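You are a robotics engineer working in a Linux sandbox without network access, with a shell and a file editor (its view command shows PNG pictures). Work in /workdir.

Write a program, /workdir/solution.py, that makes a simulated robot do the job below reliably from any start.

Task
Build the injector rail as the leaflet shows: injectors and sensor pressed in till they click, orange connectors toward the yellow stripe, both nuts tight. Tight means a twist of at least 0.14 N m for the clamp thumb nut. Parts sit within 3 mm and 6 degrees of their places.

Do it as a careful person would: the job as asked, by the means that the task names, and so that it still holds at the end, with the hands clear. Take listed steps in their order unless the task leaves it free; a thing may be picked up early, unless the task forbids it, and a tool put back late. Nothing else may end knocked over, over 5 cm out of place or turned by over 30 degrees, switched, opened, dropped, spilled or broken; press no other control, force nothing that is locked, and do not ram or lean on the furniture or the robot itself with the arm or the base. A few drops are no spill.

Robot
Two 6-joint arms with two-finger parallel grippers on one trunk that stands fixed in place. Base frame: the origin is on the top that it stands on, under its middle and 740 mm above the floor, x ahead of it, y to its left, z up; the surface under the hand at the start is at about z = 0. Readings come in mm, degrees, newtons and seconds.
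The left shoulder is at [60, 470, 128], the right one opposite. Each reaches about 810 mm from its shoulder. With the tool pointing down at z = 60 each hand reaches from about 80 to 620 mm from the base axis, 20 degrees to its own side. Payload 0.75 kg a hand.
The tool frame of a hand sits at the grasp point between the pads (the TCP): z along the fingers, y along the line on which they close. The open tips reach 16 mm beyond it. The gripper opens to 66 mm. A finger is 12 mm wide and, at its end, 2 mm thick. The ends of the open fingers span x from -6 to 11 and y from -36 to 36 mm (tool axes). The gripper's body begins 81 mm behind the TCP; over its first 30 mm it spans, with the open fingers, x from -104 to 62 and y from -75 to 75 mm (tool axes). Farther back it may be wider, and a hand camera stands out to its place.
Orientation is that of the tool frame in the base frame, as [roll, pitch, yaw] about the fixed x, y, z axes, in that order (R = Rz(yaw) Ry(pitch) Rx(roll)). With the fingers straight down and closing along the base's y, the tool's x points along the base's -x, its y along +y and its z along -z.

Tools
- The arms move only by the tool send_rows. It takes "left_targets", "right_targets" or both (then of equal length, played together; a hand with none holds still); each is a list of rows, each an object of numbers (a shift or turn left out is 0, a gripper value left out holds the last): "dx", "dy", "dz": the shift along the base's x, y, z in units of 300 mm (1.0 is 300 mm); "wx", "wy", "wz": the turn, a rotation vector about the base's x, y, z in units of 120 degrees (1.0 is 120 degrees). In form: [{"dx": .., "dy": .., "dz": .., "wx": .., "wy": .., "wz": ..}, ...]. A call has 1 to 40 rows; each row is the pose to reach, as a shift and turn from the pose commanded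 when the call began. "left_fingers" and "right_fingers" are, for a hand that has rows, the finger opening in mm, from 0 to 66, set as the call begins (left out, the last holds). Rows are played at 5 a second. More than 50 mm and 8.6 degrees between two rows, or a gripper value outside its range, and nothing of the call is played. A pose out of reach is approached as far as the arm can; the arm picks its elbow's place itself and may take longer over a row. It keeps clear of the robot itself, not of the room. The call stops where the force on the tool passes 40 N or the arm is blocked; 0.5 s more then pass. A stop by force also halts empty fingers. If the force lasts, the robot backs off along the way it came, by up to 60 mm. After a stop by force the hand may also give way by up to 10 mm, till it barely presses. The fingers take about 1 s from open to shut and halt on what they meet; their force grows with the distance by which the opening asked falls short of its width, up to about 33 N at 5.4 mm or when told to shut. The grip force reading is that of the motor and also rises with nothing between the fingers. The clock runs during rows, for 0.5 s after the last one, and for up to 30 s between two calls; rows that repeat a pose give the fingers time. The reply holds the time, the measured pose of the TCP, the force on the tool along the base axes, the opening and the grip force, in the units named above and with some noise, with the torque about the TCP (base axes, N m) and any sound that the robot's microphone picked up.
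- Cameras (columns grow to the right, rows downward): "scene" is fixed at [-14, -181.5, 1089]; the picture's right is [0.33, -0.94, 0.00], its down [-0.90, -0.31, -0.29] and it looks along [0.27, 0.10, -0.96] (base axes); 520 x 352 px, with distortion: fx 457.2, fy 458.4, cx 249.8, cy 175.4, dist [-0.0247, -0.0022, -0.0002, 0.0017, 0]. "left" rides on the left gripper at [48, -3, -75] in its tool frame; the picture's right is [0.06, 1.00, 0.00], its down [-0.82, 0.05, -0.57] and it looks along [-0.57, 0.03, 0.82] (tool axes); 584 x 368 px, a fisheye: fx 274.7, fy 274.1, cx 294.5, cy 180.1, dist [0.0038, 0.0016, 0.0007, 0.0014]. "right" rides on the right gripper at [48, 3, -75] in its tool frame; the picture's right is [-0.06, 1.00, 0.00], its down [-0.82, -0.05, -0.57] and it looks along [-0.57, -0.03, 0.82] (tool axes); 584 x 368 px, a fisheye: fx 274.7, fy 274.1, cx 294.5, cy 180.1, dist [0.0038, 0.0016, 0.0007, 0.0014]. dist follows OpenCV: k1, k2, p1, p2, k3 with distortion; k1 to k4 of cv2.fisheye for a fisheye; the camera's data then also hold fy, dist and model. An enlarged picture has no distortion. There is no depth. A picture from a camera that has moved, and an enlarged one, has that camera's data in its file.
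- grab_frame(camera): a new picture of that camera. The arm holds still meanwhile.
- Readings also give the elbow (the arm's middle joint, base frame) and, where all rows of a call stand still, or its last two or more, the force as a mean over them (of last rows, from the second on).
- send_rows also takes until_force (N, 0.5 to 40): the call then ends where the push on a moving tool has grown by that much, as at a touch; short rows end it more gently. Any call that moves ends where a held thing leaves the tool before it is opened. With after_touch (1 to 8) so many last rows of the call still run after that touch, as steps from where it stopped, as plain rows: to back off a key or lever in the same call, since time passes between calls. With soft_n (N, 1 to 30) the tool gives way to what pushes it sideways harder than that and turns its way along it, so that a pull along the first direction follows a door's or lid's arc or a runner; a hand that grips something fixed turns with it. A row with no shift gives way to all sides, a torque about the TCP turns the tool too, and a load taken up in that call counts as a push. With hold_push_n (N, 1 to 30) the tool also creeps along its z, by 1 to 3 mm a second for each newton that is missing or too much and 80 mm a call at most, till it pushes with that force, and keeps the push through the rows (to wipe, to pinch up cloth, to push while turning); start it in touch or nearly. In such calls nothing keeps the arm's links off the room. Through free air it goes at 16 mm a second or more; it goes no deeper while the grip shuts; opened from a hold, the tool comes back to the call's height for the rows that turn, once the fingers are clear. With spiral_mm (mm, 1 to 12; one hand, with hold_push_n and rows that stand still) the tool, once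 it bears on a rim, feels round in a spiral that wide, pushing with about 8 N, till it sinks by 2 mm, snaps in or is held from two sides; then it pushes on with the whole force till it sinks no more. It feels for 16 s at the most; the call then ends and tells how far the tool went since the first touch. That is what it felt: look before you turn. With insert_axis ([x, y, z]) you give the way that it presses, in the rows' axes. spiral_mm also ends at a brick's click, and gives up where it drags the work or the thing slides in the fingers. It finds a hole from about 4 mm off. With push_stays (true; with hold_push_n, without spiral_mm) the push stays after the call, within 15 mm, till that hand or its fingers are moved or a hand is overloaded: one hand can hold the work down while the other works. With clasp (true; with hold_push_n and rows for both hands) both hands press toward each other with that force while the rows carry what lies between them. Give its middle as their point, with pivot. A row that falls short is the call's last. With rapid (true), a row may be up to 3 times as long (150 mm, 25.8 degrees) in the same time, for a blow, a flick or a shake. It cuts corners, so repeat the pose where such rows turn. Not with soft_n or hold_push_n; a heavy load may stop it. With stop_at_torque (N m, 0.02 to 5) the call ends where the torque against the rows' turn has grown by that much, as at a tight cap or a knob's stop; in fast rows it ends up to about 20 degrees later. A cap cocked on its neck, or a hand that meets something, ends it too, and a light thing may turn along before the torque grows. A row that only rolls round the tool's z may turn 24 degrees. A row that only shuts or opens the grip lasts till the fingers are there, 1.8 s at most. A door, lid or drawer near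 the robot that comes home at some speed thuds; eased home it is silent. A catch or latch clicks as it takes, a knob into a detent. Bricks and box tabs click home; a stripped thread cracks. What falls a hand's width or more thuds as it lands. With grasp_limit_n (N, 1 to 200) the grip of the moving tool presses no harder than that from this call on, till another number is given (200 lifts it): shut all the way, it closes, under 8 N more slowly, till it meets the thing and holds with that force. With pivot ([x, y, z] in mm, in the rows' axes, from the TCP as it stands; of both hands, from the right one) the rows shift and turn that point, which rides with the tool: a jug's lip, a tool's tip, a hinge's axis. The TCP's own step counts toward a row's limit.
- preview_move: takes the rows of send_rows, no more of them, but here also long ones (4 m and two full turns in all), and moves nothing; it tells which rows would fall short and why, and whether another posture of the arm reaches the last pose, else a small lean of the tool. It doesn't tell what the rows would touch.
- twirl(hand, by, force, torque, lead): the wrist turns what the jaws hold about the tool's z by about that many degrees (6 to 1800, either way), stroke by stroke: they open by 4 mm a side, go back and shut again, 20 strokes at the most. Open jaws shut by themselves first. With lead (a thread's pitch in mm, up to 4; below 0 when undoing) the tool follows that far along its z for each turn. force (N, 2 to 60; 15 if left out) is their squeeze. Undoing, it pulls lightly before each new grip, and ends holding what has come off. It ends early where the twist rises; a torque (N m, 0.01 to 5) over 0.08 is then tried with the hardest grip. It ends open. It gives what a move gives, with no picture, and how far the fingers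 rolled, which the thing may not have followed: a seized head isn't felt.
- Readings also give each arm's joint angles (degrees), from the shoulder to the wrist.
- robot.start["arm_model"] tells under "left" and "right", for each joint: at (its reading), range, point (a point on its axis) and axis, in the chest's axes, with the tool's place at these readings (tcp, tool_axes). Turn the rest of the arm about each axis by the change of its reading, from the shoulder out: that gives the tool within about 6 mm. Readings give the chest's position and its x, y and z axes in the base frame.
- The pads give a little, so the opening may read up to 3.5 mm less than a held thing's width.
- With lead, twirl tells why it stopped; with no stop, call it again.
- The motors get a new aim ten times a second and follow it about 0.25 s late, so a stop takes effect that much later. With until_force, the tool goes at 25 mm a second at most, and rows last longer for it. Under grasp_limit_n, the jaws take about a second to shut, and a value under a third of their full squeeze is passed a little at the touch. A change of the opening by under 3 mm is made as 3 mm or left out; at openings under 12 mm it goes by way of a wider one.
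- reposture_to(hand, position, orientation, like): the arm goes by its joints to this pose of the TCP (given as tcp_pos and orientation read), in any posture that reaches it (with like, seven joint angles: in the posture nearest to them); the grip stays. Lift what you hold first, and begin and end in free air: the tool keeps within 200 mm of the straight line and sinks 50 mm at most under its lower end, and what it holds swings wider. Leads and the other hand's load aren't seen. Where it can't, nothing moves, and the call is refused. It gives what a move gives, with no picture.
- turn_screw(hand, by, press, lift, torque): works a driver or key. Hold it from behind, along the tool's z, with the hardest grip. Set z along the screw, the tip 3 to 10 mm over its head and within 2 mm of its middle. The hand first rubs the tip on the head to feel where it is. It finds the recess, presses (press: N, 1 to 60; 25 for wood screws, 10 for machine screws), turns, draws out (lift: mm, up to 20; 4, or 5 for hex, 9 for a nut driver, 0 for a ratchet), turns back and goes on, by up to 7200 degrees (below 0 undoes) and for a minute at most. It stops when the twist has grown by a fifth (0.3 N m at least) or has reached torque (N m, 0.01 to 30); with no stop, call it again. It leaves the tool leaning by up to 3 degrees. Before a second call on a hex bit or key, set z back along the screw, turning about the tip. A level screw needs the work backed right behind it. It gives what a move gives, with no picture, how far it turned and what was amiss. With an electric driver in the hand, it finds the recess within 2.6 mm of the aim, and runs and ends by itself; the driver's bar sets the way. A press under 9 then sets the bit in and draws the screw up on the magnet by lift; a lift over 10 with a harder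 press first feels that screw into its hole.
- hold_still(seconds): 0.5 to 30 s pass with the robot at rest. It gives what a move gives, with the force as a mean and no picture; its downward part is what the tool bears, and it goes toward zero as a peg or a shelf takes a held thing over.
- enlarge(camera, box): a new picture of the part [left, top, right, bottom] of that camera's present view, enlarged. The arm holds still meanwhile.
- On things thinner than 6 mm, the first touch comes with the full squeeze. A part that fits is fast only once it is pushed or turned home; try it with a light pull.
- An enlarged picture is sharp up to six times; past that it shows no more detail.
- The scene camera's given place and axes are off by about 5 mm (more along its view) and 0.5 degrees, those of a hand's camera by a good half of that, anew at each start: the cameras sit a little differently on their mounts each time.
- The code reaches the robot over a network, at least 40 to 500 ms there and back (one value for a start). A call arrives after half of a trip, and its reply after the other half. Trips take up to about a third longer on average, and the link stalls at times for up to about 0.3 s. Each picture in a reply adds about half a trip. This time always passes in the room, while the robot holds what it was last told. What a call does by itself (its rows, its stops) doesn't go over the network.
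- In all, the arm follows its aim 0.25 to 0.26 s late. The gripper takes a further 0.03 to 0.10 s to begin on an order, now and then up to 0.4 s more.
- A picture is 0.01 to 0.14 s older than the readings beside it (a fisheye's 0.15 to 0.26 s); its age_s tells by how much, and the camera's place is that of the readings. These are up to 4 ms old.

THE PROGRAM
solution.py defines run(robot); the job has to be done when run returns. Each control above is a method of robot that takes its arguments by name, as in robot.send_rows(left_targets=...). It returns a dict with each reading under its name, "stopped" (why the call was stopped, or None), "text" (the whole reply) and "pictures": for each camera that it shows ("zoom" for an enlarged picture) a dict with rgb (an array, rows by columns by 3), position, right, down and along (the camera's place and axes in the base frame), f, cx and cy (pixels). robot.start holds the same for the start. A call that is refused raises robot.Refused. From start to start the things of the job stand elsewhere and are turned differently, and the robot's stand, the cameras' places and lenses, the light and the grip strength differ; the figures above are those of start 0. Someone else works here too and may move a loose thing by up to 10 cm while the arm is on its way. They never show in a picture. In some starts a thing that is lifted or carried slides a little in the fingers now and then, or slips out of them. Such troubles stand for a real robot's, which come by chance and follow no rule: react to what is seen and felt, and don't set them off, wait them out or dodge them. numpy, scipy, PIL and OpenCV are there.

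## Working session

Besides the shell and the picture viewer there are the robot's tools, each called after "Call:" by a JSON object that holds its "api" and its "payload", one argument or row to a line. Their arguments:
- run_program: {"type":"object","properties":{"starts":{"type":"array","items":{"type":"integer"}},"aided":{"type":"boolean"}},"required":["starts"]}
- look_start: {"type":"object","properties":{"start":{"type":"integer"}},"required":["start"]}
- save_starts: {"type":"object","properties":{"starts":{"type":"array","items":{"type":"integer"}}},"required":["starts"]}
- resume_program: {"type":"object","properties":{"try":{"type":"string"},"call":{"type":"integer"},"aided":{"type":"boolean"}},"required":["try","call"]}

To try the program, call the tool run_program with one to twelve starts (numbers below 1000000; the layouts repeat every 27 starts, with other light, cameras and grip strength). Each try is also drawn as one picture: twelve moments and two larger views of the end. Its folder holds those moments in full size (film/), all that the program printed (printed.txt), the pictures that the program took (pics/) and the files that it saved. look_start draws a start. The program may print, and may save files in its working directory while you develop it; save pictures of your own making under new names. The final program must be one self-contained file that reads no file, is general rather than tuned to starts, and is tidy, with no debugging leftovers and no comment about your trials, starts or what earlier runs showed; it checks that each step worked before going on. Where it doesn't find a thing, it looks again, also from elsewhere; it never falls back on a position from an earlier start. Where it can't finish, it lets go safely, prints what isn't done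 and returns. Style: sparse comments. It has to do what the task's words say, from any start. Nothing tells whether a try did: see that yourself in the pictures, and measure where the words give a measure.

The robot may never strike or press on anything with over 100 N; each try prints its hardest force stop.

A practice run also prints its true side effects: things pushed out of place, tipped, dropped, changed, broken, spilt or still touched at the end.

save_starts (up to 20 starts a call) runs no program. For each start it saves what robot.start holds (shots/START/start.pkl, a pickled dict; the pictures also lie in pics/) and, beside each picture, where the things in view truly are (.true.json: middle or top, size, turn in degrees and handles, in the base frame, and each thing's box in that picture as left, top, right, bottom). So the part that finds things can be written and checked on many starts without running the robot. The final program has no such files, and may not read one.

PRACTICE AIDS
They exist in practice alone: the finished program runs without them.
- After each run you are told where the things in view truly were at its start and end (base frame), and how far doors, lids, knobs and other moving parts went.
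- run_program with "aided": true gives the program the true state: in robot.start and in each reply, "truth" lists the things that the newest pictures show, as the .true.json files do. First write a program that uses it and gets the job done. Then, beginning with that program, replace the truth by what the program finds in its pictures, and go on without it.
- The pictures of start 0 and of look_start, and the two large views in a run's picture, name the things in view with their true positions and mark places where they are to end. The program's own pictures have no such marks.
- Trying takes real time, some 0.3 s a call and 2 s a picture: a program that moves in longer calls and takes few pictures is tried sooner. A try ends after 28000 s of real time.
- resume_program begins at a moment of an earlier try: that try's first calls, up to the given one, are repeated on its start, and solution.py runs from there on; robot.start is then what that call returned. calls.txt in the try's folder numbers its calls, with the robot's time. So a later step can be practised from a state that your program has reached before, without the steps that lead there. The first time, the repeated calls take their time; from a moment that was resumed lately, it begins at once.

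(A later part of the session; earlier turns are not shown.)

```bash
cd /workdir; cut -c1-230 runs/011_start15/out.txt; wc -l src/*.py dev/*.py
```

```text
left fingers 0.7361111111111112 True [ 1.6   1.93  2.44 -0.05  0.06 -0.09]
left 40 score 0.95 328 miss [10.19 20.17 -4.39  3.38  0.01  0.62] True
left 20 score 0.99 391 miss [-1.28 -1.13  0.63  0.19  0.48 -0.01] True
left 140 score 0.82 89 miss [ 0.66  0.07  0.87 -0.06  0.67  0.27] True
left 0 score 0.99 294 miss [ 0.19  0.07  0.28  0.05 -0.3   0.1 ] True
left 120 score 0.90 84 miss [-0.88 -0.24 -0.85 -0.02 -0.18  0.04] True
left 0 score 0.73 169 miss [ 0.22  0.14 -0.03  0.35 -0.34 -0.  ] True
[ 0.04 -0.09 -0.05 -1.56 -2.83  0.75 -0.17  0.13 -0.25  1.46  2.06  2.29 -0.06  0.1  -0.08] [285.98 -34.3    0.01 -90.34] [0.74 0.21 0.25 0.15 0.23 0.29 1.98 1.97 1.37 0.47 0.42 0.46 0.11 0.19 0.17 1.2  0.6  0.6  3.   2.5  3.   2.
right fingers 0.7366071428571429 True [-0.66  0.44 -0.36 -0.05 -0.02 -0.02]
right 0 score 0.95 339 miss [-5.71  3.84 -1.46 -0.39  0.09  0.3 ] True
right 0 score 0.99 376 miss [ 0.02  0.97  0.1  -0.46  0.08  0.05] True
right 40 score 0.94 254 miss [-0.2  -0.71  0.02 -0.01  0.34 -0.02] True
right 0 score 0.87 154 miss [-0.05  0.48  0.09  0.05 -0.46  0.13] True
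right 40 score 0.93 205 miss [-0.21  0.03  0.12 -0.04 -0.62 -0.05] True
right 0 score 0.99 280 miss [-0.44  0.6   0.6   0.12 -0.35 -0.2 ] True
[-0.55 -0.25  0.17 -0.1  -0.14 -0.15  0.15 -0.98 -0.13 -0.58  0.4  -0.61 -0.16 -0.07 -0.03] [285.34 -33.23   0.02 -90.43] [0.24 0.21 0.24 0.14 0.22 0.28 1.97 1.65 1.37 0.47 0.42 0.46 0.11 0.19 0.17 0.26 0.21 0.23 0.14 0.2  0.33 1.
  t77 line tool [249.99   7.63 140.09] [ 0.31 -0.57  0.09  0.05 -0.27 -0.03] F [ 1.3 -1.6  3.5] open 66.1 0.0 {'truth': [{'name': 'injector rail body', 'centre': [280.0, -42.0, 45.0], 'size': [301.0, 80.0, 90.0], 'yaw': -90.0, 'ti
  t85 settle False 8.8s tool [248.59   7.92 134.1 ] [-1.09 -0.28 -5.9   0.52  0.24 -0.13] F [  5.5 -12.3   2.1] open 66.1 0.1 {'truth': [{'name': 'injector rail body', 'centre': [280.0, -42.0, 45.0], 'size': [301.0, 80.0, 90.0], '
  t86 down tool [250.43   8.21 135.87] [ 0.75  0.02 -1.13  0.19  0.11 -0.01] F [  5.2 -12.7   1.2] open 66.1 0.2 {'truth': [{'name': 'injector rail body', 'centre': [280.0, -42.0, 45.0], 'size': [301.0, 80.0, 90.0], 'yaw': -90.0, 
  t88 down tool [250.54   8.81 135.29] [ 0.87  0.62  1.29  0.05  0.08 -0.  ] F [  5.5 -12.8   2.5] open 66.1 0.1 {'truth': [{'name': 'injector rail body', 'centre': [280.0, -42.0, 45.0], 'size': [301.0, 80.0, 90.0], 'yaw': -90.0, 
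   mount [-0.5  -1.09  0.17  0.02 -0.   -0.07]
  t93 line tool [308.38 182.96 144.81] [-1.08  0.41  4.81 -0.71 -0.19  0.13] F [0.1 0.1 3.2] open 66.1 0.0 {'truth': [{'name': 'injector rail body', 'centre': [280.0, -42.0, 45.0], 'size': [301.0, 80.0, 90.0], 'yaw': -90.0, 'tilt'
  t100 settle False 8.9s tool [309.17 183.83 140.43] [-0.29  1.28  0.43  1.17  0.26  0.24] F [-3.9  4.7 -1.5] open 66.1 0.0 {'truth': [{'name': 'injector rail body', 'centre': [280.0, -42.0, 45.0], 'size': [301.0, 80.0, 90.0], 'ya
  t102 down tool [309.33 183.36 134.34] [-0.13  0.81 -2.66  0.07  0.44  0.27] F [ 4.5 -6.7  0.8] open 66.1 0.0 {'truth': [{'name': 'injector rail body', 'centre': [280.0, -42.0, 45.0], 'size': [301.0, 80.0, 90.0], 'yaw': -90.0, 't
  t103 down tool [309.61 182.86 132.88] [ 0.16  0.31 -1.12 -0.06  0.1   0.08] F [ 6.4 -7.   1.1] open 66.1 0.1 {'truth': [{'name': 'injector rail body', 'centre': [280.0, -42.0, 45.0], 'size': [301.0, 80.0, 90.0], 'yaw': -90.0, 't
   mount [-1.46  0.5  -0.08  0.01  0.05 -0.02]
  t108 line tool [299.7  108.   139.43] [-0.55 -0.72 -0.57 -0.28  0.15  0.36] F [-0.5  1.3  1.9] open 66.1 0.1 {'truth': [{'name': 'injector rail body', 'centre': [280.0, -42.0, 45.0], 'size': [301.0, 80.0, 90.0], 'yaw': -90.0, 't
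  t115 settle False 8.9s tool [300.   109.7  138.53] [-0.24  0.97 -1.47  0.21  0.25  0.14] F [-2.3  5.  -1.1] open 66.1 0.0 {'truth': [{'name': 'injector rail body', 'centre': [280.0, -42.0, 45.0], 'size': [301.0, 80.0, 90.0], 'ya
  t117 down tool [298.94 108.5  139.04] [-1.3  -0.23  2.04  0.16  0.03 -0.16] F [-1.   1.7  1. ] open 66.1 0.1 {'truth': [{'name': 'injector rail body', 'centre': [280.0, -42.0, 45.0], 'size': [301.0, 80.0, 90.0], 'yaw': -90.0, 't
  t118 down tool [300.89 106.9  136.87] [ 0.65 -1.82  2.87 -0.46 -0.25 -0.12] F [-0.1 -0.4  3.1] open 66.1 0.1 {'truth': [{'name': 'injector rail body', 'centre': [280.0, -42.0, 45.0], 'size': [301.0, 80.0, 90.0], 'yaw': -90.0, 't
   mount [-0.1  -0.69  0.26 -0.01 -0.04 -0.04]
  t122 line tool [309.63   0.45 136.58] [-0.11 -0.1  -3.42  0.44  0.15  0.12] F [  5.6 -11.2   2.1] open 66.1 0.0 {'truth': [{'name': 'injector rail body', 'centre': [280.0, -42.0, 45.0], 'size': [301.0, 80.0, 90.0], 'yaw': -90.0,
  t129 settle False 8.8s tool [308.92   0.76 139.66] [-0.82  0.21 -0.34  0.54  0.18  0.01] F [ 3.4 -6.3 -0.1] open 66.1 0.1 {'truth': [{'name': 'injector rail body', 'centre': [280.0, -42.0, 45.0], 'size': [301.0, 80.0, 90.0], 'ya
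  t131 down tool [310.55   0.74 132.2 ] [ 0.8   0.19 -4.8   0.35  0.11  0.05] F [  6.2 -12.3   1.5] open 66.1 0.1 {'truth': [{'name': 'injector rail body', 'centre': [280.0, -42.0, 45.0], 'size': [301.0, 80.0, 90.0], 'yaw': -90.0,
  t132 down tool [310.14   0.54 132.62] [ 0.39 -0.01 -1.38  0.25  0.07 -0.15] F [  5.  -11.   -0.1] open 66.1 0.2 {'truth': [{'name': 'injector rail body', 'centre': [280.0, -42.0, 45.0], 'size': [301.0, 80.0, 90.0], 'yaw': -90.0,
   mount [ 0.33 -0.47  0.13  0.05  0.06 -0.05]
  t135 line tool [225.47 148.52 141.68] [ 1.78  2.59  1.68 -0.24 -0.53 -0.1 ] F [ 0.4 -0.9  4.1] open 66.1 0.0 {'truth': [{'name': 'injector rail body', 'centre': [280.0, -42.0, 45.0], 'size': [301.0, 80.0, 90.0], 'yaw': -90.0, 't
  t143 settle False 9.2s tool [222.88 145.12 139.36] [-0.82 -0.82 -0.64  0.42  0.05 -0.22] F [-1.5  2.7  1.5] open 66.1 0.0 {'truth': [{'name': 'injector rail body', 'centre': [280.0, -42.0, 45.0], 'size': [301.0, 80.0, 90.0], 'ya
  t144 down tool [224.1  147.41 135.56] [ 0.41  1.48 -1.44  0.39  0.34  0.2 ] F [ 2.9 -6.5  1.3] open 66.1 0.1 {'truth': [{'name': 'injector rail body', 'centre': [280.0, -42.0, 45.0], 'size': [301.0, 80.0, 90.0], 'yaw': -90.0, 't
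  t145 down tool [224.18 147.02 131.63] [ 0.49  1.09 -2.37  0.04 -0.18  0.24] F [ 3.6 -6.7  0.1] open 66.1 0.0 {'truth': [{'name': 'injector rail body', 'centre': [280.0, -42.0, 45.0], 'size': [301.0, 80.0, 90.0], 'yaw': -90.0, 't
   mount [ 0.2  -0.7  -0.06  0.05 -0.01 -0.05]
  t150 line tool [315.67 109.22 140.62] [ 0.72  0.93  0.62 -0.11 -0.41 -0.12] F [-0.1 -0.8  3.4] open 66.1 0.0 {'truth': [{'name': 'injector rail body', 'centre': [280.0, -42.0, 45.0], 'size': [301.0, 80.0, 90.0], 'yaw': -90.0, 't
  t158 settle False 8.8s tool [315.57 108.52 140.44] [0.62 0.23 0.44 0.26 0.09 0.19] F [-3.1  5.9 -0.9] open 66.1 0.0 {'truth': [{'name': 'injector rail body', 'centre': [280.0, -42.0, 45.0], 'size': [301.0, 80.0, 90.0], 'yaw': -9
  t160 down tool [313.27 107.12 136.32] [-1.68 -1.17 -0.68 -0.18  0.3  -0.39] F [ 5.6 -8.1  1.5] open 66.1 0.1 {'truth': [{'name': 'injector rail body', 'centre': [280.0, -42.0, 45.0], 'size': [301.0, 80.0, 90.0], 'yaw': -90.0, 't
  t161 down tool [317.62 109.32 135.59] [ 2.67  1.03  1.59  0.03 -0.36  0.1 ] F [-1.1  0.4  1.5] open 66.1 0.1 {'truth': [{'name': 'injector rail body', 'centre': [280.0, -42.0, 45.0], 'size': [301.0, 80.0, 90.0], 'yaw': -90.0, 't
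   mount [-1.39 -0.09  0.01 -0.05  0.03 -0.01]
  t170 line tool [266.53  -6.13 135.66] [ 0.04 -0.46 -4.34 -0.52  0.62 -0.24] F [ 4.9 11.8  2.1] open 66.1 0.0 {'truth': [{'name': 'injector rail body', 'centre': [280.0, -42.0, 45.0], 'size': [301.0, 80.0, 90.0], 'yaw': -90.0, 't
  t178 settle False 9.0s tool [266.33  -6.13 140.65] [-0.17 -0.47  0.65 -0.34  0.7  -0.14] F [-1.6 -3.6 -4.3] open 66.1 0.1 {'truth': [{'name': 'injector rail body', 'centre': [280.0, -42.0, 45.0], 'size': [301.0, 80.0, 90.0], 'ya
  t180 down tool [266.04  -5.42 132.76] [-0.45  0.24 -4.24 -0.23  0.2   0.06] F [ 5.4 12.3  1.9] open 66.1 0.1 {'truth': [{'name': 'injector rail body', 'centre': [280.0, -42.0, 45.0], 'size': [301.0, 80.0, 90.0], 'yaw': -90.0, 't
  t180 down tool [267.04  -5.93 132.76] [ 0.54 -0.27 -1.24 -0.33 -0.06  0.06] F [ 4.8 10.9  1. ] open 66.1 0.1 {'truth': [{'name': 'injector rail body', 'centre': [280.0, -42.0, 45.0], 'size': [301.0, 80.0, 90.0], 'yaw': -90.0, 't
   mount [-0.36  0.11 -0.38 -0.   -0.03 -0.03]
  t184 line tool [ 293.56 -131.69  144.26] [-0.21 -2.25  4.26  0.66 -0.68 -0.14] F [1.5 1.3 4.5] open 66.1 0.0 {'truth': [{'name': 'injector rail body', 'centre': [280.0, -42.0, 45.0], 'size': [301.0, 80.0, 90.0], 'yaw': -90.0, 't
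  t191 settle False 8.9s tool [ 293.1  -128.67  140.68] [-0.66  0.77  0.68 -0.64  0.1   0.15] F [-2.6 -4.7 -0.2] open 66.1 0.0 {'truth': [{'name': 'injector rail body', 'centre': [280.0, -42.0, 45.0], 'size': [301.0, 80.0, 90.0], 
  t192 down tool [ 294.7  -128.58  137.68] [ 0.93  0.86  0.68 -0.06 -0.08  0.25] F [4.  6.5 1.1] open 66.1 0.0 {'truth': [{'name': 'injector rail body', 'centre': [280.0, -42.0, 45.0], 'size': [301.0, 80.0, 90.0], 'yaw': -90.0, 't
  t194 down tool [ 293.89 -129.97  130.38] [ 0.12 -0.53 -3.62 -0.06 -0.07 -0.24] F [4.8 8.2 1.3] open 66.1 0.1 {'truth': [{'name': 'injector rail body', 'centre': [280.0, -42.0, 45.0], 'size': [301.0, 80.0, 90.0], 'yaw': -90.0, 't
   mount [-0.15 -0.04 -0.73 -0.02 -0.05 -0.01]
  t198 line tool [ 264.65 -200.26  142.67] [ 2.44 -0.82  2.67  0.49 -0.37 -0.24] F [-0.1  0.9  3.4] open 66.1 0.0 {'truth': [{'name': 'injector rail body', 'centre': [280.0, -42.0, 45.0], 'size': [301.0, 80.0, 90.0], 'yaw': -90.0,
  t199 settle True 2.1s tool [ 262.06 -199.63  139.77] [-0.14 -0.19 -0.23  0.31 -0.24  0.16] F [0.9 0.5 4.2] open 66.1 0.1 {'truth': [{'name': 'injector rail body', 'centre': [280.0, -42.0, 45.0], 'size': [301.0, 80.0, 90.0], 'yaw
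  t200 down tool [ 261.76 -200.02  136.47] [-0.45 -0.58 -0.53  0.03 -0.09  0.16] F [ 0.3 -1.1  2.5] open 66.1 0.1 {'truth': [{'name': 'injector rail body', 'centre': [280.0, -42.0, 45.0], 'size': [301.0, 80.0, 90.0], 'yaw': -90.0,
  t202 down tool [ 261.87 -199.52  134.07] [-0.34 -0.08  0.07 -0.05  0.03 -0.34] F [ 0.7 -0.5  3.7] open 66.1 0.0 {'truth': [{'name': 'injector rail body', 'centre': [280.0, -42.0, 45.0], 'size': [301.0, 80.0, 90.0], 'yaw': -90.0,
   mount [-0.56 -0.31 -0.33  0.03  0.05 -0.06]
  t205 line tool [ 297.67 -131.22  140.88] [ 2.26 -1.12  0.88 -0.13 -0.4  -0.13] F [0.7 1.5 3.5] open 66.1 0.1 {'truth': [{'name': 'injector rail body', 'centre': [280.0, -42.0, 45.0], 'size': [301.0, 80.0, 90.0], 'yaw': -90.0, 't
  t213 settle False 8.9s tool [ 294.68 -130.09  140.07] [-0.73  0.    0.07  0.1   0.66 -0.42] F [-0.3 -0.8  1. ] open 66.1 0.1 {'truth': [{'name': 'injector rail body', 'centre': [280.0, -42.0, 45.0], 'size': [301.0, 80.0, 90.0], 
  t215 down tool [ 295.1  -128.69  136.38] [-0.31  1.41 -0.62  0.35 -0.23  0.68] F [0.7 2.3 4.1] open 66.1 0.1 {'truth': [{'name': 'injector rail body', 'centre': [280.0, -42.0, 45.0], 'size': [301.0, 80.0, 90.0], 'yaw': -90.0, 't
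  t216 down tool [ 295.18 -131.19  134.97] [-0.23 -1.09  0.97 -0.24  0.16 -0.12] F [-1.3 -1.1  1.6] open 66.1 0.0 {'truth': [{'name': 'injector rail body', 'centre': [280.0, -42.0, 45.0], 'size': [301.0, 80.0, 90.0], 'yaw': -90.0,
   mount [ 0.06 -0.66 -0.17 -0.06  0.01 -0.02]
  t219 line tool [263.42 -25.96 139.78] [ 0.63  1.06 -0.22  0.15 -0.08 -0.01] F [0.7 2.5 3.7] open 66.1 0.1 {'truth': [{'name': 'injector rail body', 'centre': [280.0, -42.0, 45.0], 'size': [301.0, 80.0, 90.0], 'yaw': -90.0, 'tilt
  t227 settle False 8.8s tool [262.79 -28.45 140.17] [ 0.01 -1.43  0.17 -0.89  0.56 -0.22] F [-2.1 -5.2 -0.6] open 66.1 0.1 {'truth': [{'name': 'injector rail body', 'centre': [280.0, -42.0, 45.0], 'size': [301.0, 80.0, 90.0], 'ya
  t228 down tool [262.22 -26.03 133.88] [-0.56  0.99 -3.12 -0.25 -0.11  0.19] F [ 5.8 10.1  2.4] open 66.1 0.0 {'truth': [{'name': 'injector rail body', 'centre': [280.0, -42.0, 45.0], 'size': [301.0, 80.0, 90.0], 'yaw': -90.0, 't
  t229 down tool [262.   -27.83 131.37] [-0.78 -0.81 -2.63  0.02  0.31 -0.01] F [ 5.2 12.2  0.8] open 66.1 0.0 {'truth': [{'name': 'injector rail body', 'centre': [280.0, -42.0, 45.0], 'size': [301.0, 80.0, 90.0], 'yaw': -90.0, 't
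   mount [-0.39 -0.18 -0.4   0.03  0.   -0.01]
  t232 line tool [276.63 -60.85 143.77] [-1.16  1.2   3.77  0.66 -0.2   0.15] F [2.3 3.1 3.6] open 66.1 0.0 {'truth': [{'name': 'injector rail body', 'centre': [280.0, -42.0, 45.0], 'size': [301.0, 80.0, 90.0], 'yaw': -90.0, 'tilt
  t239 settle False 8.8s tool [277.32 -62.45 138.47] [-0.47 -0.4  -1.53  0.21 -0.58 -0.35] F [ 1.5 -0.4  1.6] open 66.1 0.2 {'truth': [{'name': 'injector rail body', 'centre': [280.0, -42.0, 45.0], 'size': [301.0, 80.0, 90.0], 'ya
  t240 down tool [276.22 -62.74 139.57] [-1.57 -0.69  2.57  0.29  0.14  0.15] F [-4.8 -8.3 -3.3] open 66.1 0.0 {'truth': [{'name': 'injector rail body', 'centre': [280.0, -42.0, 45.0], 'size': [301.0, 80.0, 90.0], 'yaw': -90.0, 't
  t242 down tool [279.34 -60.86 135.68] [ 1.55  1.19  1.68  0.54 -0.12 -0.15] F [0.6 0.8 3.7] open 66.1 0.1 {'truth': [{'name': 'injector rail body', 'centre': [280.0, -42.0, 45.0], 'size': [301.0, 80.0, 90.0], 'yaw': -90.0, 'tilt
   mount [-0.16 -0.21 -0.33  0.01  0.   -0.06]
  132 src/a_geom.py
  133 src/b_vision.py
  170 src/c_arm.py
   65 src/d_room.py
   46 src/e_calib.py
   28 dev/devkit.py
   83 dev/ex.py
   50 dev/kin.py
   13 dev/lay.py
   27 dev/m1.py
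    9 dev/sh.py
   43 dev/shape.py
   12 dev/sheet.py
   14 dev/show.py
   15 dev/t1.py
   16 dev/t2.py
   23 dev/t3.py
   34 dev/t4.py
   24 dev/t5.py
   20 dev/t6.py
   25 dev/t7.py
   34 dev/t8.py
   15 dev/t9.py
  142 dev/vis.py
   55 dev/x0.py
   12 dev/x1.py
 1240 total
```

```bash
cd /workdir; cat src/a_geom.py src/b_vision.py
```

```text
"""Builds the injector rail: seals, injectors, sensor, clamp bar and thumb nuts."""
import itertools

import cv2
import numpy as np
from numpy.linalg import inv, norm
from scipy.spatial import ConvexHull

# ---------------------------------------------------------------- geometry (mm, degrees)

X, Y, Z = np.eye(3)


def turn(vector):
    return cv2.Rodrigues(np.radians(np.asarray(vector, float)))[0]


def angles(R):
    return np.degrees(cv2.Rodrigues(np.ascontiguousarray(R[:3, :3]))[0].ravel())


def pose(R=None, p=None):
    T = np.eye(4)
    if R is not None:
        T[:3, :3] = R
    if p is not None:
        T[:3, 3] = p
    return T


def shift(x, y, z):
    return pose(None, (x, y, z))


def spin(vector):
    return pose(turn(vector))


def apply(T, points):
    return np.asarray(points) @ T[:3, :3].T + T[:3, 3]


def unit(v):
    return v / (norm(v) + 1e-12)


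def wrap(a):
    return (a + 180) % 360 - 180


def heading(v):
    return np.degrees(np.arctan2(v[1], v[0]))


def between(a, b):
    return np.degrees(np.arccos(np.clip(unit(a) @ unit(b), -1, 1)))


def swing(a, b):
    """The least turn that takes direction a to direction b."""
    return turn(unit(np.cross(a, b)) * between(a, b))


def nudge(T, x, centre=(0, 0, 0)):
    """T shifted by x[:3] and turned by x[3:] about its own point centre."""
    R, c = turn(x[3:]), apply(T, centre)
    return pose(R, c - R @ c + x[:3]) @ T


def difference(A, B, centre=(0, 0, 0)):
    return np.r_[apply(A, centre) - apply(B, centre), angles(A[:3, :3] @ B[:3, :3].T)]


def downward(yaw=0, pitch=0, roll=0):
    return turn(Z * yaw) @ np.diag([-1., 1, -1]) @ turn(Y * pitch) @ turn(X * roll)


def ring(r, z, x=0, y=0, n=40):
    a = np.arange(n) * 2 * np.pi / n
    return np.c_[x + r * np.cos(a), y + r * np.sin(a), np.full(n, z)]


class Solid:
    """A convex piece; with a colour, its outline is looked for in pictures."""

    def __init__(self, points, colour=None):
        self.points, self.colour = np.array(points, float), colour
        self.planes = np.unique(ConvexHull(self.points).equations.round(5), axis=0)


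class Hole:
    def __init__(self, r, z, colour, x=0):
        self.points, self.colour, self.planes = ring(r, z, x), colour, None


def lathe(profile, colour=None, x=0):
    return Solid(np.vstack([ring(r, z, x) for r, z in profile]), colour)


def rod(r, z0, z1, colour=None, x=0):
    return lathe([(r, z0), (r, z1)], colour, x)


def box(xs, ys, zs, colour=None):
    return Solid(list(itertools.product(xs, ys, zs)), colour)


# ---------------------------------------------------------------- the parts, each in its own frame

PORTS, STUDS, SENSOR_PORT = (-60, -20, 20, 60), (-94, 94), 128
RAIL_TOP, SHOULDER, STUD_TOP = 34, 74, 90
SHAPES = {
    'rail': [box((-108, 146), (-16.85, 16.85), (4, RAIL_TOP), 'red'), box((-80, 80), (-36, -24), (3.9, 4.1), 'yellow'),
             box((-125, 163), (-40, 40), (0, 3.8)), box((-138, -108), (-9, 9), (10, 28)), Hole(5, RAIL_TOP, 'lit', SENSOR_PORT)]
            + [Hole(9.2, RAIL_TOP, 'lit', x) for x in PORTS]
            + [rod(r, z0, z1, None, x) for x in STUDS for r, z0, z1 in ((6.3, RAIL_TOP, SHOULDER), (3, SHOULDER, STUD_TOP))],
    'seal': [lathe([(8.4, 0), (9, .6), (9, 10.4), (8.4, 11)], 'green'), Hole(5.4, 11, 'lit green')],
    'injector': [rod(5, 0, 26), lathe([(9.5, 25.8), (11.05, 27.4), (11.05, 30)], 'black'), rod(11, 30, 36.8),
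                 lathe([(11.05, 36.8), (11.05, 58.9), (9.5, 60.5)], 'black'), lathe([(4.5, 60.5), (4.5, 77.3), (3.8, 78)], 'brass'),
                 box((-6.5, 6.5), (10, 25.1), (41.3, 54.2), 'orange')],
    'sensor': [lathe([(3.9, 0), (4.9, 1), (4.9, 14.2)], 'brass'), lathe([(9.8, 14.2), (10.35, 14.8), (10.35, 18.4), (9.8, 19)], 'brass'),
               lathe([(8.4, 19), (10.35, 21), (10.35, 35.9), (8.1, 38.2)], 'blue'), lathe([(5.9, 38.2), (5.9, 45.5), (5.4, 46)], 'black')],
    'bar': [box((-106, 106), (-11, 11), (0, 8), 'steel')] + [Hole(5.4, 8, 'lit', x) for x in PORTS] + [Hole(3.5, 8, 'lit', x) for x in STUDS],
    'nut': [lathe([(10.5, 4.7), (11, 5.2), (11, 15.5), (10.5, 16)], 'brass'), rod(8, 0, 4.7), Hole(3.3, 16, 'lit')],
}


def fingers(opening, tips_only=False):
    levels = [(16, (-1.65, 8.3), (0, 1.85)), (-20, (-16.4, 16.9), (4.6, 13.8))] + [(-48, (-28, 27), (6, 24))] * (not tips_only)
    return [Solid([(x, s * (opening / 2 + y), z) for z, xs, ys in levels for x in xs for y in ys], 'black') for s in (-1, 1)]


# ---------------------------------------------------------------- pictures


class Picture:
    def __init__(self, data):
        self.data, self.rgb, self.f = data, data['rgb'], data['f']
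        self.given = pose(np.array([data['right'], data['down'], data['along']]).T, data['position'])
        self.pose = self.given
        self.maps = {}

    def project(self, points):
        """Pixels of points in the camera's frame."""
        c, d = np.atleast_2d(points), self.data
        r = np.hypot(c[:, 0], c[:, 1]) + 1e-9
        if d.get('model') == 'fisheye':
            t = np.arctan2(r, c[:, 2])
            gain = t * np.polyval(np.r_[d['dist'][::-1], 1], t * t) / r
        else:
            gain = 1 / np.maximum(c[:, 2], 1e-3)
            if 'dist' in d:
                gain = gain * np.polyval([d['dist'][1], d['dist'][0], 1], np.minimum(r * gain, 1) ** 2)
        return c[:, :2] * gain[:, None] * [self.f, d.get('fy', self.f)] + [d['cx'], d['cy']]

    def feature(self, colour):
        """A map that is higher on that colour than on what surrounds it."""
        if colour not in self.maps:
            image = cv2.GaussianBlur(self.rgb.astype('f4'), (0, 0), .8) + 12
            R, G, B = (image / 100).transpose(2, 0, 1)
            r, g, b = np.log(image).transpose(2, 0, 1)
            self.maps[colour] = {'red': R - G, 'lit': r, 'lit green': g, 'green': 1.5 * (g - r), 'orange': 1.5 * (R - G), 'blue': b - r,
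                                 'brass': 2 * (G - B), 'yellow': G - B, 'black': -(r + g + b) / 3, 'steel': 3 * (b - r)}[colour]
        return self.maps[colour]

    def edges(self, pixels, normals, colours, blur):
        """How sharply each colour falls off outward at pixels (points x trials x 2), from -1 to 1."""
        out = np.zeros(pixels.shape[:2], 'f4')
        for colour in set(colours):
            key, rows = (colour, round(blur, 1)), colours == colour
            if key not in self.maps:
                soft = cv2.GaussianBlur(self.feature(colour), (0, 0), blur)
                self.maps[key] = np.dstack([cv2.Sobel(soft, -1, 1, 0), cv2.Sobel(soft, -1, 0, 1)]) * np.float32(-.31 * np.hypot(blur, 1.2))
            slope = cv2.remap(self.maps[key], pixels[rows].astype('f4'), None, cv2.INTER_LINEAR)
            out[rows] = (slope * normals[rows, None]).sum(2)
        return out / (np.abs(out) + .15)


def hidden(points, eye, solids, margin):
    out = np.zeros(len(points), bool)
    for s in solids:
        if s.planes is not None:
            a = points @ s.planes[:, :3].T + s.planes[:, 3] - margin
            b = (eye - points) @ s.planes[:, :3].T
            t = -a / np.where(np.abs(b) < 1e-9, 1e-9, b)
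            out |= np.where(b < 0, t, 0).max(1).clip(0) < np.where(b >= 0, t, 1).min(1)
    return out


def outline(shape, T, picture, screens=()):
    """The visible outline of a shape at T in the camera's frame: points, pixels, outward normals, colours."""
    P, D, C = [np.zeros((0, 3))], [np.zeros((0, 3))], []
    for s in shape:
        c = apply(T, s.points)
        if s.colour is None or c[:, 2].max() < 20:
            continue
        hull = cv2.convexHull((1000 * c[:, :2] / c[:, 2:].clip(5)).astype('f4'), returnPoints=False)[:, 0]
        a, b = s.points[hull], s.points[np.roll(hull, -1)]
        length = norm(b - a, axis=1)
        end = np.cumsum(length)
        n = int(np.clip(end[-1] * picture.f / norm(c, axis=1).min() / 6, 16, 300))
        at = (np.arange(n) + .5) * end[-1] / n
        k = np.searchsorted(end, at)
        along = (b - a)[k] / length[k, None]
        P.append(b[k] - along * (end[k] - at)[:, None])
        D.append(-along if s.planes is None else along)
        C += [s.colour] * n
    P, D, C = np.vstack(P), np.vstack(D), np.array(C)
    c = apply(T, P)
    u = picture.project(c)
    t = picture.project(apply(T, P + .05 * D)) - u
    N = np.c_[t[:, 1], -t[:, 0]] / (norm(t, axis=1)[:, None] + 1e-12)
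    keep = (c[:, 2] > 10) & (u > 4).all(1) & (u < np.array(picture.rgb.shape[1::-1]) - 5).all(1)
    keep[keep] = ~hidden(P[keep], inv(T)[:3, 3], shape, -.15)
    for solids, S in screens:
        keep[keep] = ~hidden(apply(inv(S), c[keep]), inv(S)[:3, 3], solids, .4)
    return P[keep], u[keep], N[keep], C[keep]


class Fit:
    """Fits a shape's outline to a picture, from a guess with the given spread (mm, degrees; base axes).

    T is the pose in the base frame, score the share of the outline found, info how well the picture fixes the pose.
    """

    def __init__(self, shape, guess, picture, screens=(), reach=6., spread=(5, 5, 5, 3, 3, 3), centre=None):
        self.T, self.score, self.count = guess, 0., 0
        eye = inv(picture.pose)
        screens = [(solids, eye @ S) for solids, S in screens]
        P, u, N, C = outline(shape, eye @ guess, picture, screens)
        if len(P) < 12:
            return
        self.centre = centre = P.mean(0) if centre is None else np.asarray(centre, float)
        scale = picture.f / norm(apply(eye @ guess, centre))
        prior = np.diag(1 / np.array(spread, float) ** 2) if np.ndim(spread) == 1 else inv(spread)
        T = guess
        if reach * scale > 5:
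            step = max(1.2, reach * scale / 25)
            g = np.arange(-reach * scale, reach * scale + .1, step)
            grid = np.stack(np.meshgrid(g, g), -1).reshape(-1, 2)
            score = picture.edges(u[:, None] + grid, N, C, max(step, .5 * scale)).clip(0).mean(0)
            best = grid[(score * (1 - .15 * (grid ** 2).sum(1) / (reach * scale) ** 2)).argmax()]
            c = apply(guess, centre)
            J = (picture.project(apply(eye, c + np.eye(3))) - picture.project(apply(eye, c))).T
            T = shift(*np.linalg.solve(100 * J.T @ J + prior[:3, :3], 100 * J.T @ best)) @ guess
        for span in np.maximum(np.array([2.5, 2, 1.3, .8, .5, .4]).clip(0, reach) * scale, [4, 4, 3, 3, 2.5, 2]):
            P, u, N, C = outline(shape, eye @ T, picture, screens)
            if len(P) < 12:
                return
            t = np.linspace(-span, span, 41)
            S = picture.edges(u[:, None] + t[:, None] * N[:, None], N, C, max(.7, span / 8))
            S[:, 1:-1] *= (S[:, 1:-1] >= S[:, :-2]) & (S[:, 1:-1] > S[:, 2:])
            S = S[:, 1:-1] * (1 - .4 * (t[1:-1] / span) ** 2)
            d, sure = t[1:-1][S.argmax(1)], (2 * S.max(1) - .3).clip(0, 1)
            J = np.stack([((picture.project(apply(eye @ nudge(T, .01 * e, centre), P)) - u) * N).sum(1) * 100 for e in np.eye(6)], 1)
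            pull, x = prior @ difference(T, guess, centre), np.zeros(6)
            for tolerance in span / np.array([1, 2, 3, 4]):
                H = J.T * sure / (1 + ((d - J @ x) / tolerance) ** 2) ** 2 / max(2, span / 2) ** 2
                x = np.linalg.solve(H @ J + prior, H @ d - pull)
            T = nudge(T, x, centre)
        found = (sure > .2) & (np.abs(d - J @ x) < max(1.2, .25 * scale))
        self.T, self.score, self.count, self.info = T, found.mean(), found.sum(), H @ J
        self.by_colour = {colour: found[C == colour].mean() for colour in set(C)}
```

```bash
cd /workdir; cat src/c_arm.py src/d_room.py src/e_calib.py
```

```text
# ---------------------------------------------------------------- the arms

UPPER_ARM, FOREARM, HAND, CRANK = 305.94, 300., 199.8, 11.31
LOWEST, HIGHEST = np.array([-165, -95, 30, -165, 12, -170]), np.array([165, 66, 172, 165, 123, 170])
BAND = np.array([.18, .85, .4, .22, .28, .18])  # a joint sticks until its command is this far from it
SAG = np.array([0, -.6, -.25, 0, 0, 0])
MOUNTS = {'left': pose(turn((-28.1, -26.47, 83.65)), (47.9, -2.9, -75.9)), 'right': pose(turn((-26.84, -28.52, 90.23)), (47.8, 2.9, -76.3))}


class Trouble(Exception):
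    """A step did not work out."""


def skeleton(q):
    """Elbow, wrist and tool pose, from the shoulder."""
    R = turn(Z * q[0])
    elbow = (R @ turn(Y * (q[1] + CRANK)))[:, 2] * UPPER_ARM
    R = R @ turn(Y * (q[1] + q[2]))
    wrist = elbow + R[:, 2] * FOREARM
    R = R @ turn(Z * q[3]) @ turn(Y * q[4]) @ turn(Z * q[5])
    return elbow, wrist, pose(R, wrist + R[:, 2] * HAND)


def joints(T):
    w = T[:3, 3] - T[:3, 2] * HAND
    bend = np.arccos(np.clip((w @ w - UPPER_ARM ** 2 - FOREARM ** 2) / (2 * UPPER_ARM * FOREARM), -1, 1))
    lean = np.arctan2(np.hypot(w[0], w[1]), w[2]) - np.arctan2(FOREARM * np.sin(bend), UPPER_ARM + FOREARM * np.cos(bend))
    M = (turn(Z * heading(w)) @ turn(Y * np.degrees(lean + bend))).T @ T[:3, :3]
    return np.array([heading(w), np.degrees(lean) - CRANK, np.degrees(bend) + CRANK,
                     heading(M[:2, 2]), np.degrees(np.arccos(np.clip(M[2, 2], -1, 1))), heading((-M[2, 0], M[2, 1]))])


class Arm:
    """Poses are true ones: the readings, put right by error (joint offsets, base shift, camera mount)."""

    def __init__(self, robot, side):
        self.robot, self.side, self.sign = robot, side, 1 if side == 'left' else -1
        self.base = shift(60, 470 * self.sign, 128)
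        self.error = np.zeros(15)
        self.lens = Picture(robot.start['pictures'][side])
        self.note(robot.start)
        self.aim, self.way, self.lag = self.q, np.zeros(6), SAG.copy()

    def note(self, reply):
        r, p, y = reply[self.side + '_orientation']
        self.q = joints(inv(self.base) @ pose(turn(Z * y) @ turn(Y * p) @ turn(X * r), reply[self.side + '_tcp_pos']))
        self.opening, self.force = reply[self.side + '_opening'], np.array(reply[self.side + '_force'])
        self.reply = reply

    def tool_at(self, q, error=None):
        e = self.error if error is None else error
        return shift(*e[6:9]) @ self.base @ skeleton(q + e[:6])[2]

    def mount(self, error=None):
        e = self.error if error is None else error
        return MOUNTS[self.side] @ pose(turn(e[12:]), e[9:12])

    @property
    def tool(self):
        return self.tool_at(self.q)

    def solve(self, T):
        return wrap(joints(inv(shift(*self.error[6:9]) @ self.base) @ T) - self.error[:6])

    def reaches(self, T, spare=0):
        q = self.solve(T)
        return bool((q > LOWEST + spare).all() and (q < HIGHEST - spare).all())

    def play(self, path, opening=None, **options):
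        """Commands joint postures as rows; false if the call was stopped."""
        for first in range(0, len(path), 40):
            start, rows = skeleton(self.aim)[2], []
            for q in path[first:first + 40]:
                d = difference(skeleton(q)[2], start) / np.repeat((300, 120), 3)
                rows.append(dict(zip(('dx', 'dy', 'dz', 'wx', 'wy', 'wz'), d.tolist())))
            if opening is not None:
                options[self.side + '_fingers'] = float(opening)
            self.note(self.robot.send_rows(**{self.side + '_targets': rows}, **options))
            self.aim = q
            if self.reply['stopped']:
                self.aim, self.way = self.q, np.zeros(6)
                return False
        return True

    def steps(self, a, b, pace=40.):
        """Postures from a to b, evenly by the joints, none more than pace mm from the last."""
        n = 1
        while True:
            path = [a + (b - a) * k / n for k in range(n + 1)]
            poses = [skeleton(q)[2] for q in path]
            moves = np.array([difference(B, A) for A, B in zip(poses, poses[1:])])
            over = max(norm(moves[:, :3], axis=1).max() / pace, norm(moves[:, 3:], axis=1).max() / 7.5)
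            if over <= 1:
                return path[1:]
            n = int(n * over) + 1

    def lead(self, change, moving):
        """How far each joint's command must be ahead for it to move by change."""
        way = np.where(moving, np.sign(change), self.way)
        self.lag = self.lag + (way - self.way) * BAND * .8
        self.way = way
        return self.lag

    def drive(self, goals, pace=40., rest=1, moving=None, **options):
        """Goes through these postures, leading each joint by its friction."""
        path, last, aim = [], self.q, self.aim
        for q in goals:
            active = np.abs(q - last) > .01 if moving is None else moving
            ahead = np.where(active, q + self.lead(q - last, active), aim)
            path += self.steps(aim, ahead, pace)
            last, aim = q, ahead
        done = self.play(path + [aim] * rest, **options)
        self.lag = self.aim - self.q if done else SAG.copy()
        return done

    def line(self, T, pace=12., **options):
        start = self.tool
        d = difference(T, start)
        n = int(max(norm(d[:3]) / pace, norm(d[3:]) / 6)) + 1
        return self.drive([self.solve(nudge(start, d * k / n)) for k in range(1, n + 1)], **options)

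    def settle(self, T, point=(0, 0, 0), across=.3, along=1., tilt=.8, tries=8):
        """Brings the tool's point to its place in T. The last bit across the tool is left to the wrist, which sticks least."""
        for _ in range(tries):
            d = difference(T, self.tool, point)
            d = np.r_[d[:3] @ T[:3, :3], d[3:] @ T[:3, :3]]
            if norm(d[:2]) < across and abs(d[2]) < along and norm(d[3:]) < tilt:
                return True
            J = np.array([difference(self.tool_at(self.q + e), self.tool, point) for e in np.eye(6)]).T
            J = np.vstack([T[:3, :3].T @ J[:3], T[:3, :3].T @ J[3:]])
            for free in ((3, 4, 5), (0, 3, 4, 5), (2, 3, 4, 5), (0, 2, 3, 4, 5), range(6)):
                moving, weight = np.isin(range(6), free), np.array([10 / across] * 2 + [1 / along] + [1 / tilt] * 3)
                change = np.linalg.lstsq(J * moving * weight[:, None], d * weight, rcond=None)[0]
                rest = d - J @ change
                if abs(rest[2]) < .8 * along and norm(rest[3:]) < .8 * tilt:
                    break
            if not self.drive([self.q + change], moving=moving & (np.abs(change) > .015)):
                return False
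        return False

    def resync(self):
        """Makes the commanded pose a known one; in free air only."""
        self.note(self.robot.reposture_to(hand=self.side, position=self.reply[self.side + '_tcp_pos'], orientation=self.reply[self.side + '_orientation'],
                                          like=self.reply[self.side + '_joint angles']))
        self.aim, self.way, self.lag = self.q, np.zeros(6), SAG.copy()

    def grip(self, opening, force=None):
        options = {} if force is None else {'grasp_limit_n': force}
        self.play([self.aim] * 2, opening, **options)

    def look(self, point=None, size=150):
        """A picture from the hand: the whole view, or size mm round a point."""
        if point is None:
            picture = Picture(self.robot.grab_frame(camera=self.side)['pictures'][self.side])
        else:
            c = apply(inv(self.tool @ self.mount()), point)
            height, width = self.lens.rgb.shape[:2]
            half = np.clip(self.lens.f * np.arctan2(size / 2, norm(c)), 45, height / 2 - 1)
            u = self.lens.project(c)[0].clip(half, (width - half - 1, height - half - 1))
            picture = Picture(self.robot.enlarge(camera=self.side, box=np.r_[u - half, u + half].tolist())['pictures']['zoom'])
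        self.q = picture.q = joints(inv(self.base) @ picture.given @ inv(MOUNTS[self.side]))
        picture.pose = self.tool @ self.mount()
        return picture

    def view(self, point, distance, R):
        """The tool pose with axes R whose camera looks at a point from that far."""
        camera = pose(R) @ self.mount()
        return pose(R, point - camera[:3, 2] * distance - camera[:3, 3])


# ---------------------------------------------------------------- what stands in the way

SHAPES['long block'] = [box((-100, 100), (-35, 35), (0, 32), 'wood')]
SHAPES['square block'] = [box((-30, 30), (-30, 30), (0, 20), 'wood')]
SHAPES['leaflet'] = [Solid([(x, y, z) for x in (-210, 210) for y, z in ((0, 0), (134, 265), (193, 0))])]
SHAPES['pole'] = [rod(48, 0, 50), Solid(np.vstack([ring(32, 40), ring(60, 700, -150)]))]
SHAPES['foot'] = [rod(108, 0, 22), rod(62, 0, 170)]


def lattice(xs, ys, zs, gap):
    axes = [np.linspace(a, b, int(abs(b - a) / gap) + 2) for a, b in (xs, ys, zs)]
    P = np.array(list(itertools.product(*axes)))
    return P[((P == P.min(0)) | (P == P.max(0))).any(1)]


def cloud(shape, gap=5):
    """Points on the edges and faces of a shape."""
    out = []
    for s in shape:
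        if s.planes is not None and len(s.points) == 8:
            out.append(lattice(*zip(s.points.min(0), s.points.max(0)), gap))
        elif s.planes is not None:
            low, high = s.points[:40:4], s.points[-40::4]
            out += [s.points[::4]] + [low + (high - low) * t for t in np.linspace(0, 1, int((high - low)[0, 2] / gap) + 2)]
    return np.vstack(out)


HAND_BODY = np.vstack([lattice((-30, 30), (-76, 76), (-112, -74), 12), lattice((30, 63), (-10, 10), (-95, -66), 10),
                       lattice((-105, -40), (-23, 23), (-140, -80), 14), lattice((-35, 35), (-35, 35), (-230, -112), 20)])
FINGER = np.array([(np.interp(-z, (-16, 20, 48, 74), np.array((-1.7, -16.4, -28, -22)) * (1 - a) + np.array((8.3, 16.9, 27, 22)) * a),
                    np.interp(-z, (-16, 20, 48, 74), np.array((0, 4, 6, 6)) * (1 - b) + np.array((2, 14, 24, 25)) * b), z)
                   for z in np.arange(16, -75, -4.5) for a in np.linspace(0, 1, 3 if z > 0 else 7) for b in (0, 1)])


def hand_points(opening):
    one = FINGER + Y * opening / 2
    return np.vstack([one, one * (1, -1, 1), HAND_BODY])


class Thing:
    def __init__(self, kind, T):
        self.kind, self.T, self.shape = kind, T, SHAPES[kind]
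        corners = np.vstack([s.points for s in self.shape])
        self.centre = (corners.min(0) + corners.max(0)) / 2
        self.radius = norm(corners - self.centre, axis=1).max()
        self.placed = False

    @property
    def middle(self):
        return apply(self.T, self.centre)

    def distance(self, points, limit=30.):
        points = points[norm(points - self.middle, axis=1) < self.radius + limit]
        if len(points):
            points = apply(inv(self.T), points)
            for s in self.shape:
                if s.planes is not None:
                    limit = min(limit, (points @ s.planes[:, :3].T + s.planes[:, 3]).max(1).min())
        return limit


def clearance(points, things, limit=30.):
    return min([limit] + [t.distance(points, limit) for t in things])


# ---------------------------------------------------------------- calibration


class Calibration:
    """A Kalman filter over both arms' errors and the rail's place (x, y, z, turn)."""

    def __init__(self, arms, rail):
        self.arms, self.rail = arms, rail
        spread = [1.2, .6, .6, 3, 2.5, 3, 2, 2, 1.5, 2.5, 2.5, 3.5, .3, .3, .3]
        self.x, self.P = np.zeros(34), np.diag(np.r_[spread, spread, 1, 1, 1, 1]) ** 2
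        self.place_rail(rail.T)

    def place_rail(self, T, spread=(12, 12, .3, 2)):
        self.x[30:] = T[0, 3], T[1, 3], 0, heading(T[:3, 0])
        self.P[30:], self.P[:, 30:] = 0, 0
        self.P[30:, 30:] = np.diag(spread) ** 2
        self.publish()

    def publish(self):
        self.arms[0].error, self.arms[1].error = self.x[:15], self.x[15:30]
        self.rail.T = pose(turn(Z * self.x[33]), self.x[30:33])

    def linearised(self, arm, picture, T, centre, own_fingers=False):
        """How far T, as seen in the picture, is from what the state foretells, and how that changes with the state."""
        seen, first = inv(picture.pose) @ T, 15 * self.arms.index(arm)

        def miss(x):
            tool = arm.tool_at(picture.q, x[first:first + 15])
            foretold = tool if own_fingers else pose(turn(Z * x[33]), x[30:33])
            return difference(tool @ arm.mount(x[first:first + 15]) @ seen, foretold, centre)

        now = miss(self.x)
        return now, np.array([(miss(self.x + .01 * e) - now) * 100 for e in np.eye(34)]).T

    def update(self, arm, picture, fit, own_fingers=False):
        miss, J = self.linearised(arm, picture, fit.T, fit.centre, own_fingers)
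        noise = 4 * inv(fit.info + 1e-4 * np.eye(6)) + np.diag([.25, .25, .3, .12, .12, .12]) ** 2
        S = J @ self.P @ J.T + noise
        if miss @ inv(S) @ miss > 60:
            return False
        K = self.P @ J.T @ inv(S)
        self.x, self.P = self.x - K @ miss, self.P - K @ J @ self.P
        self.publish()
        return True
```

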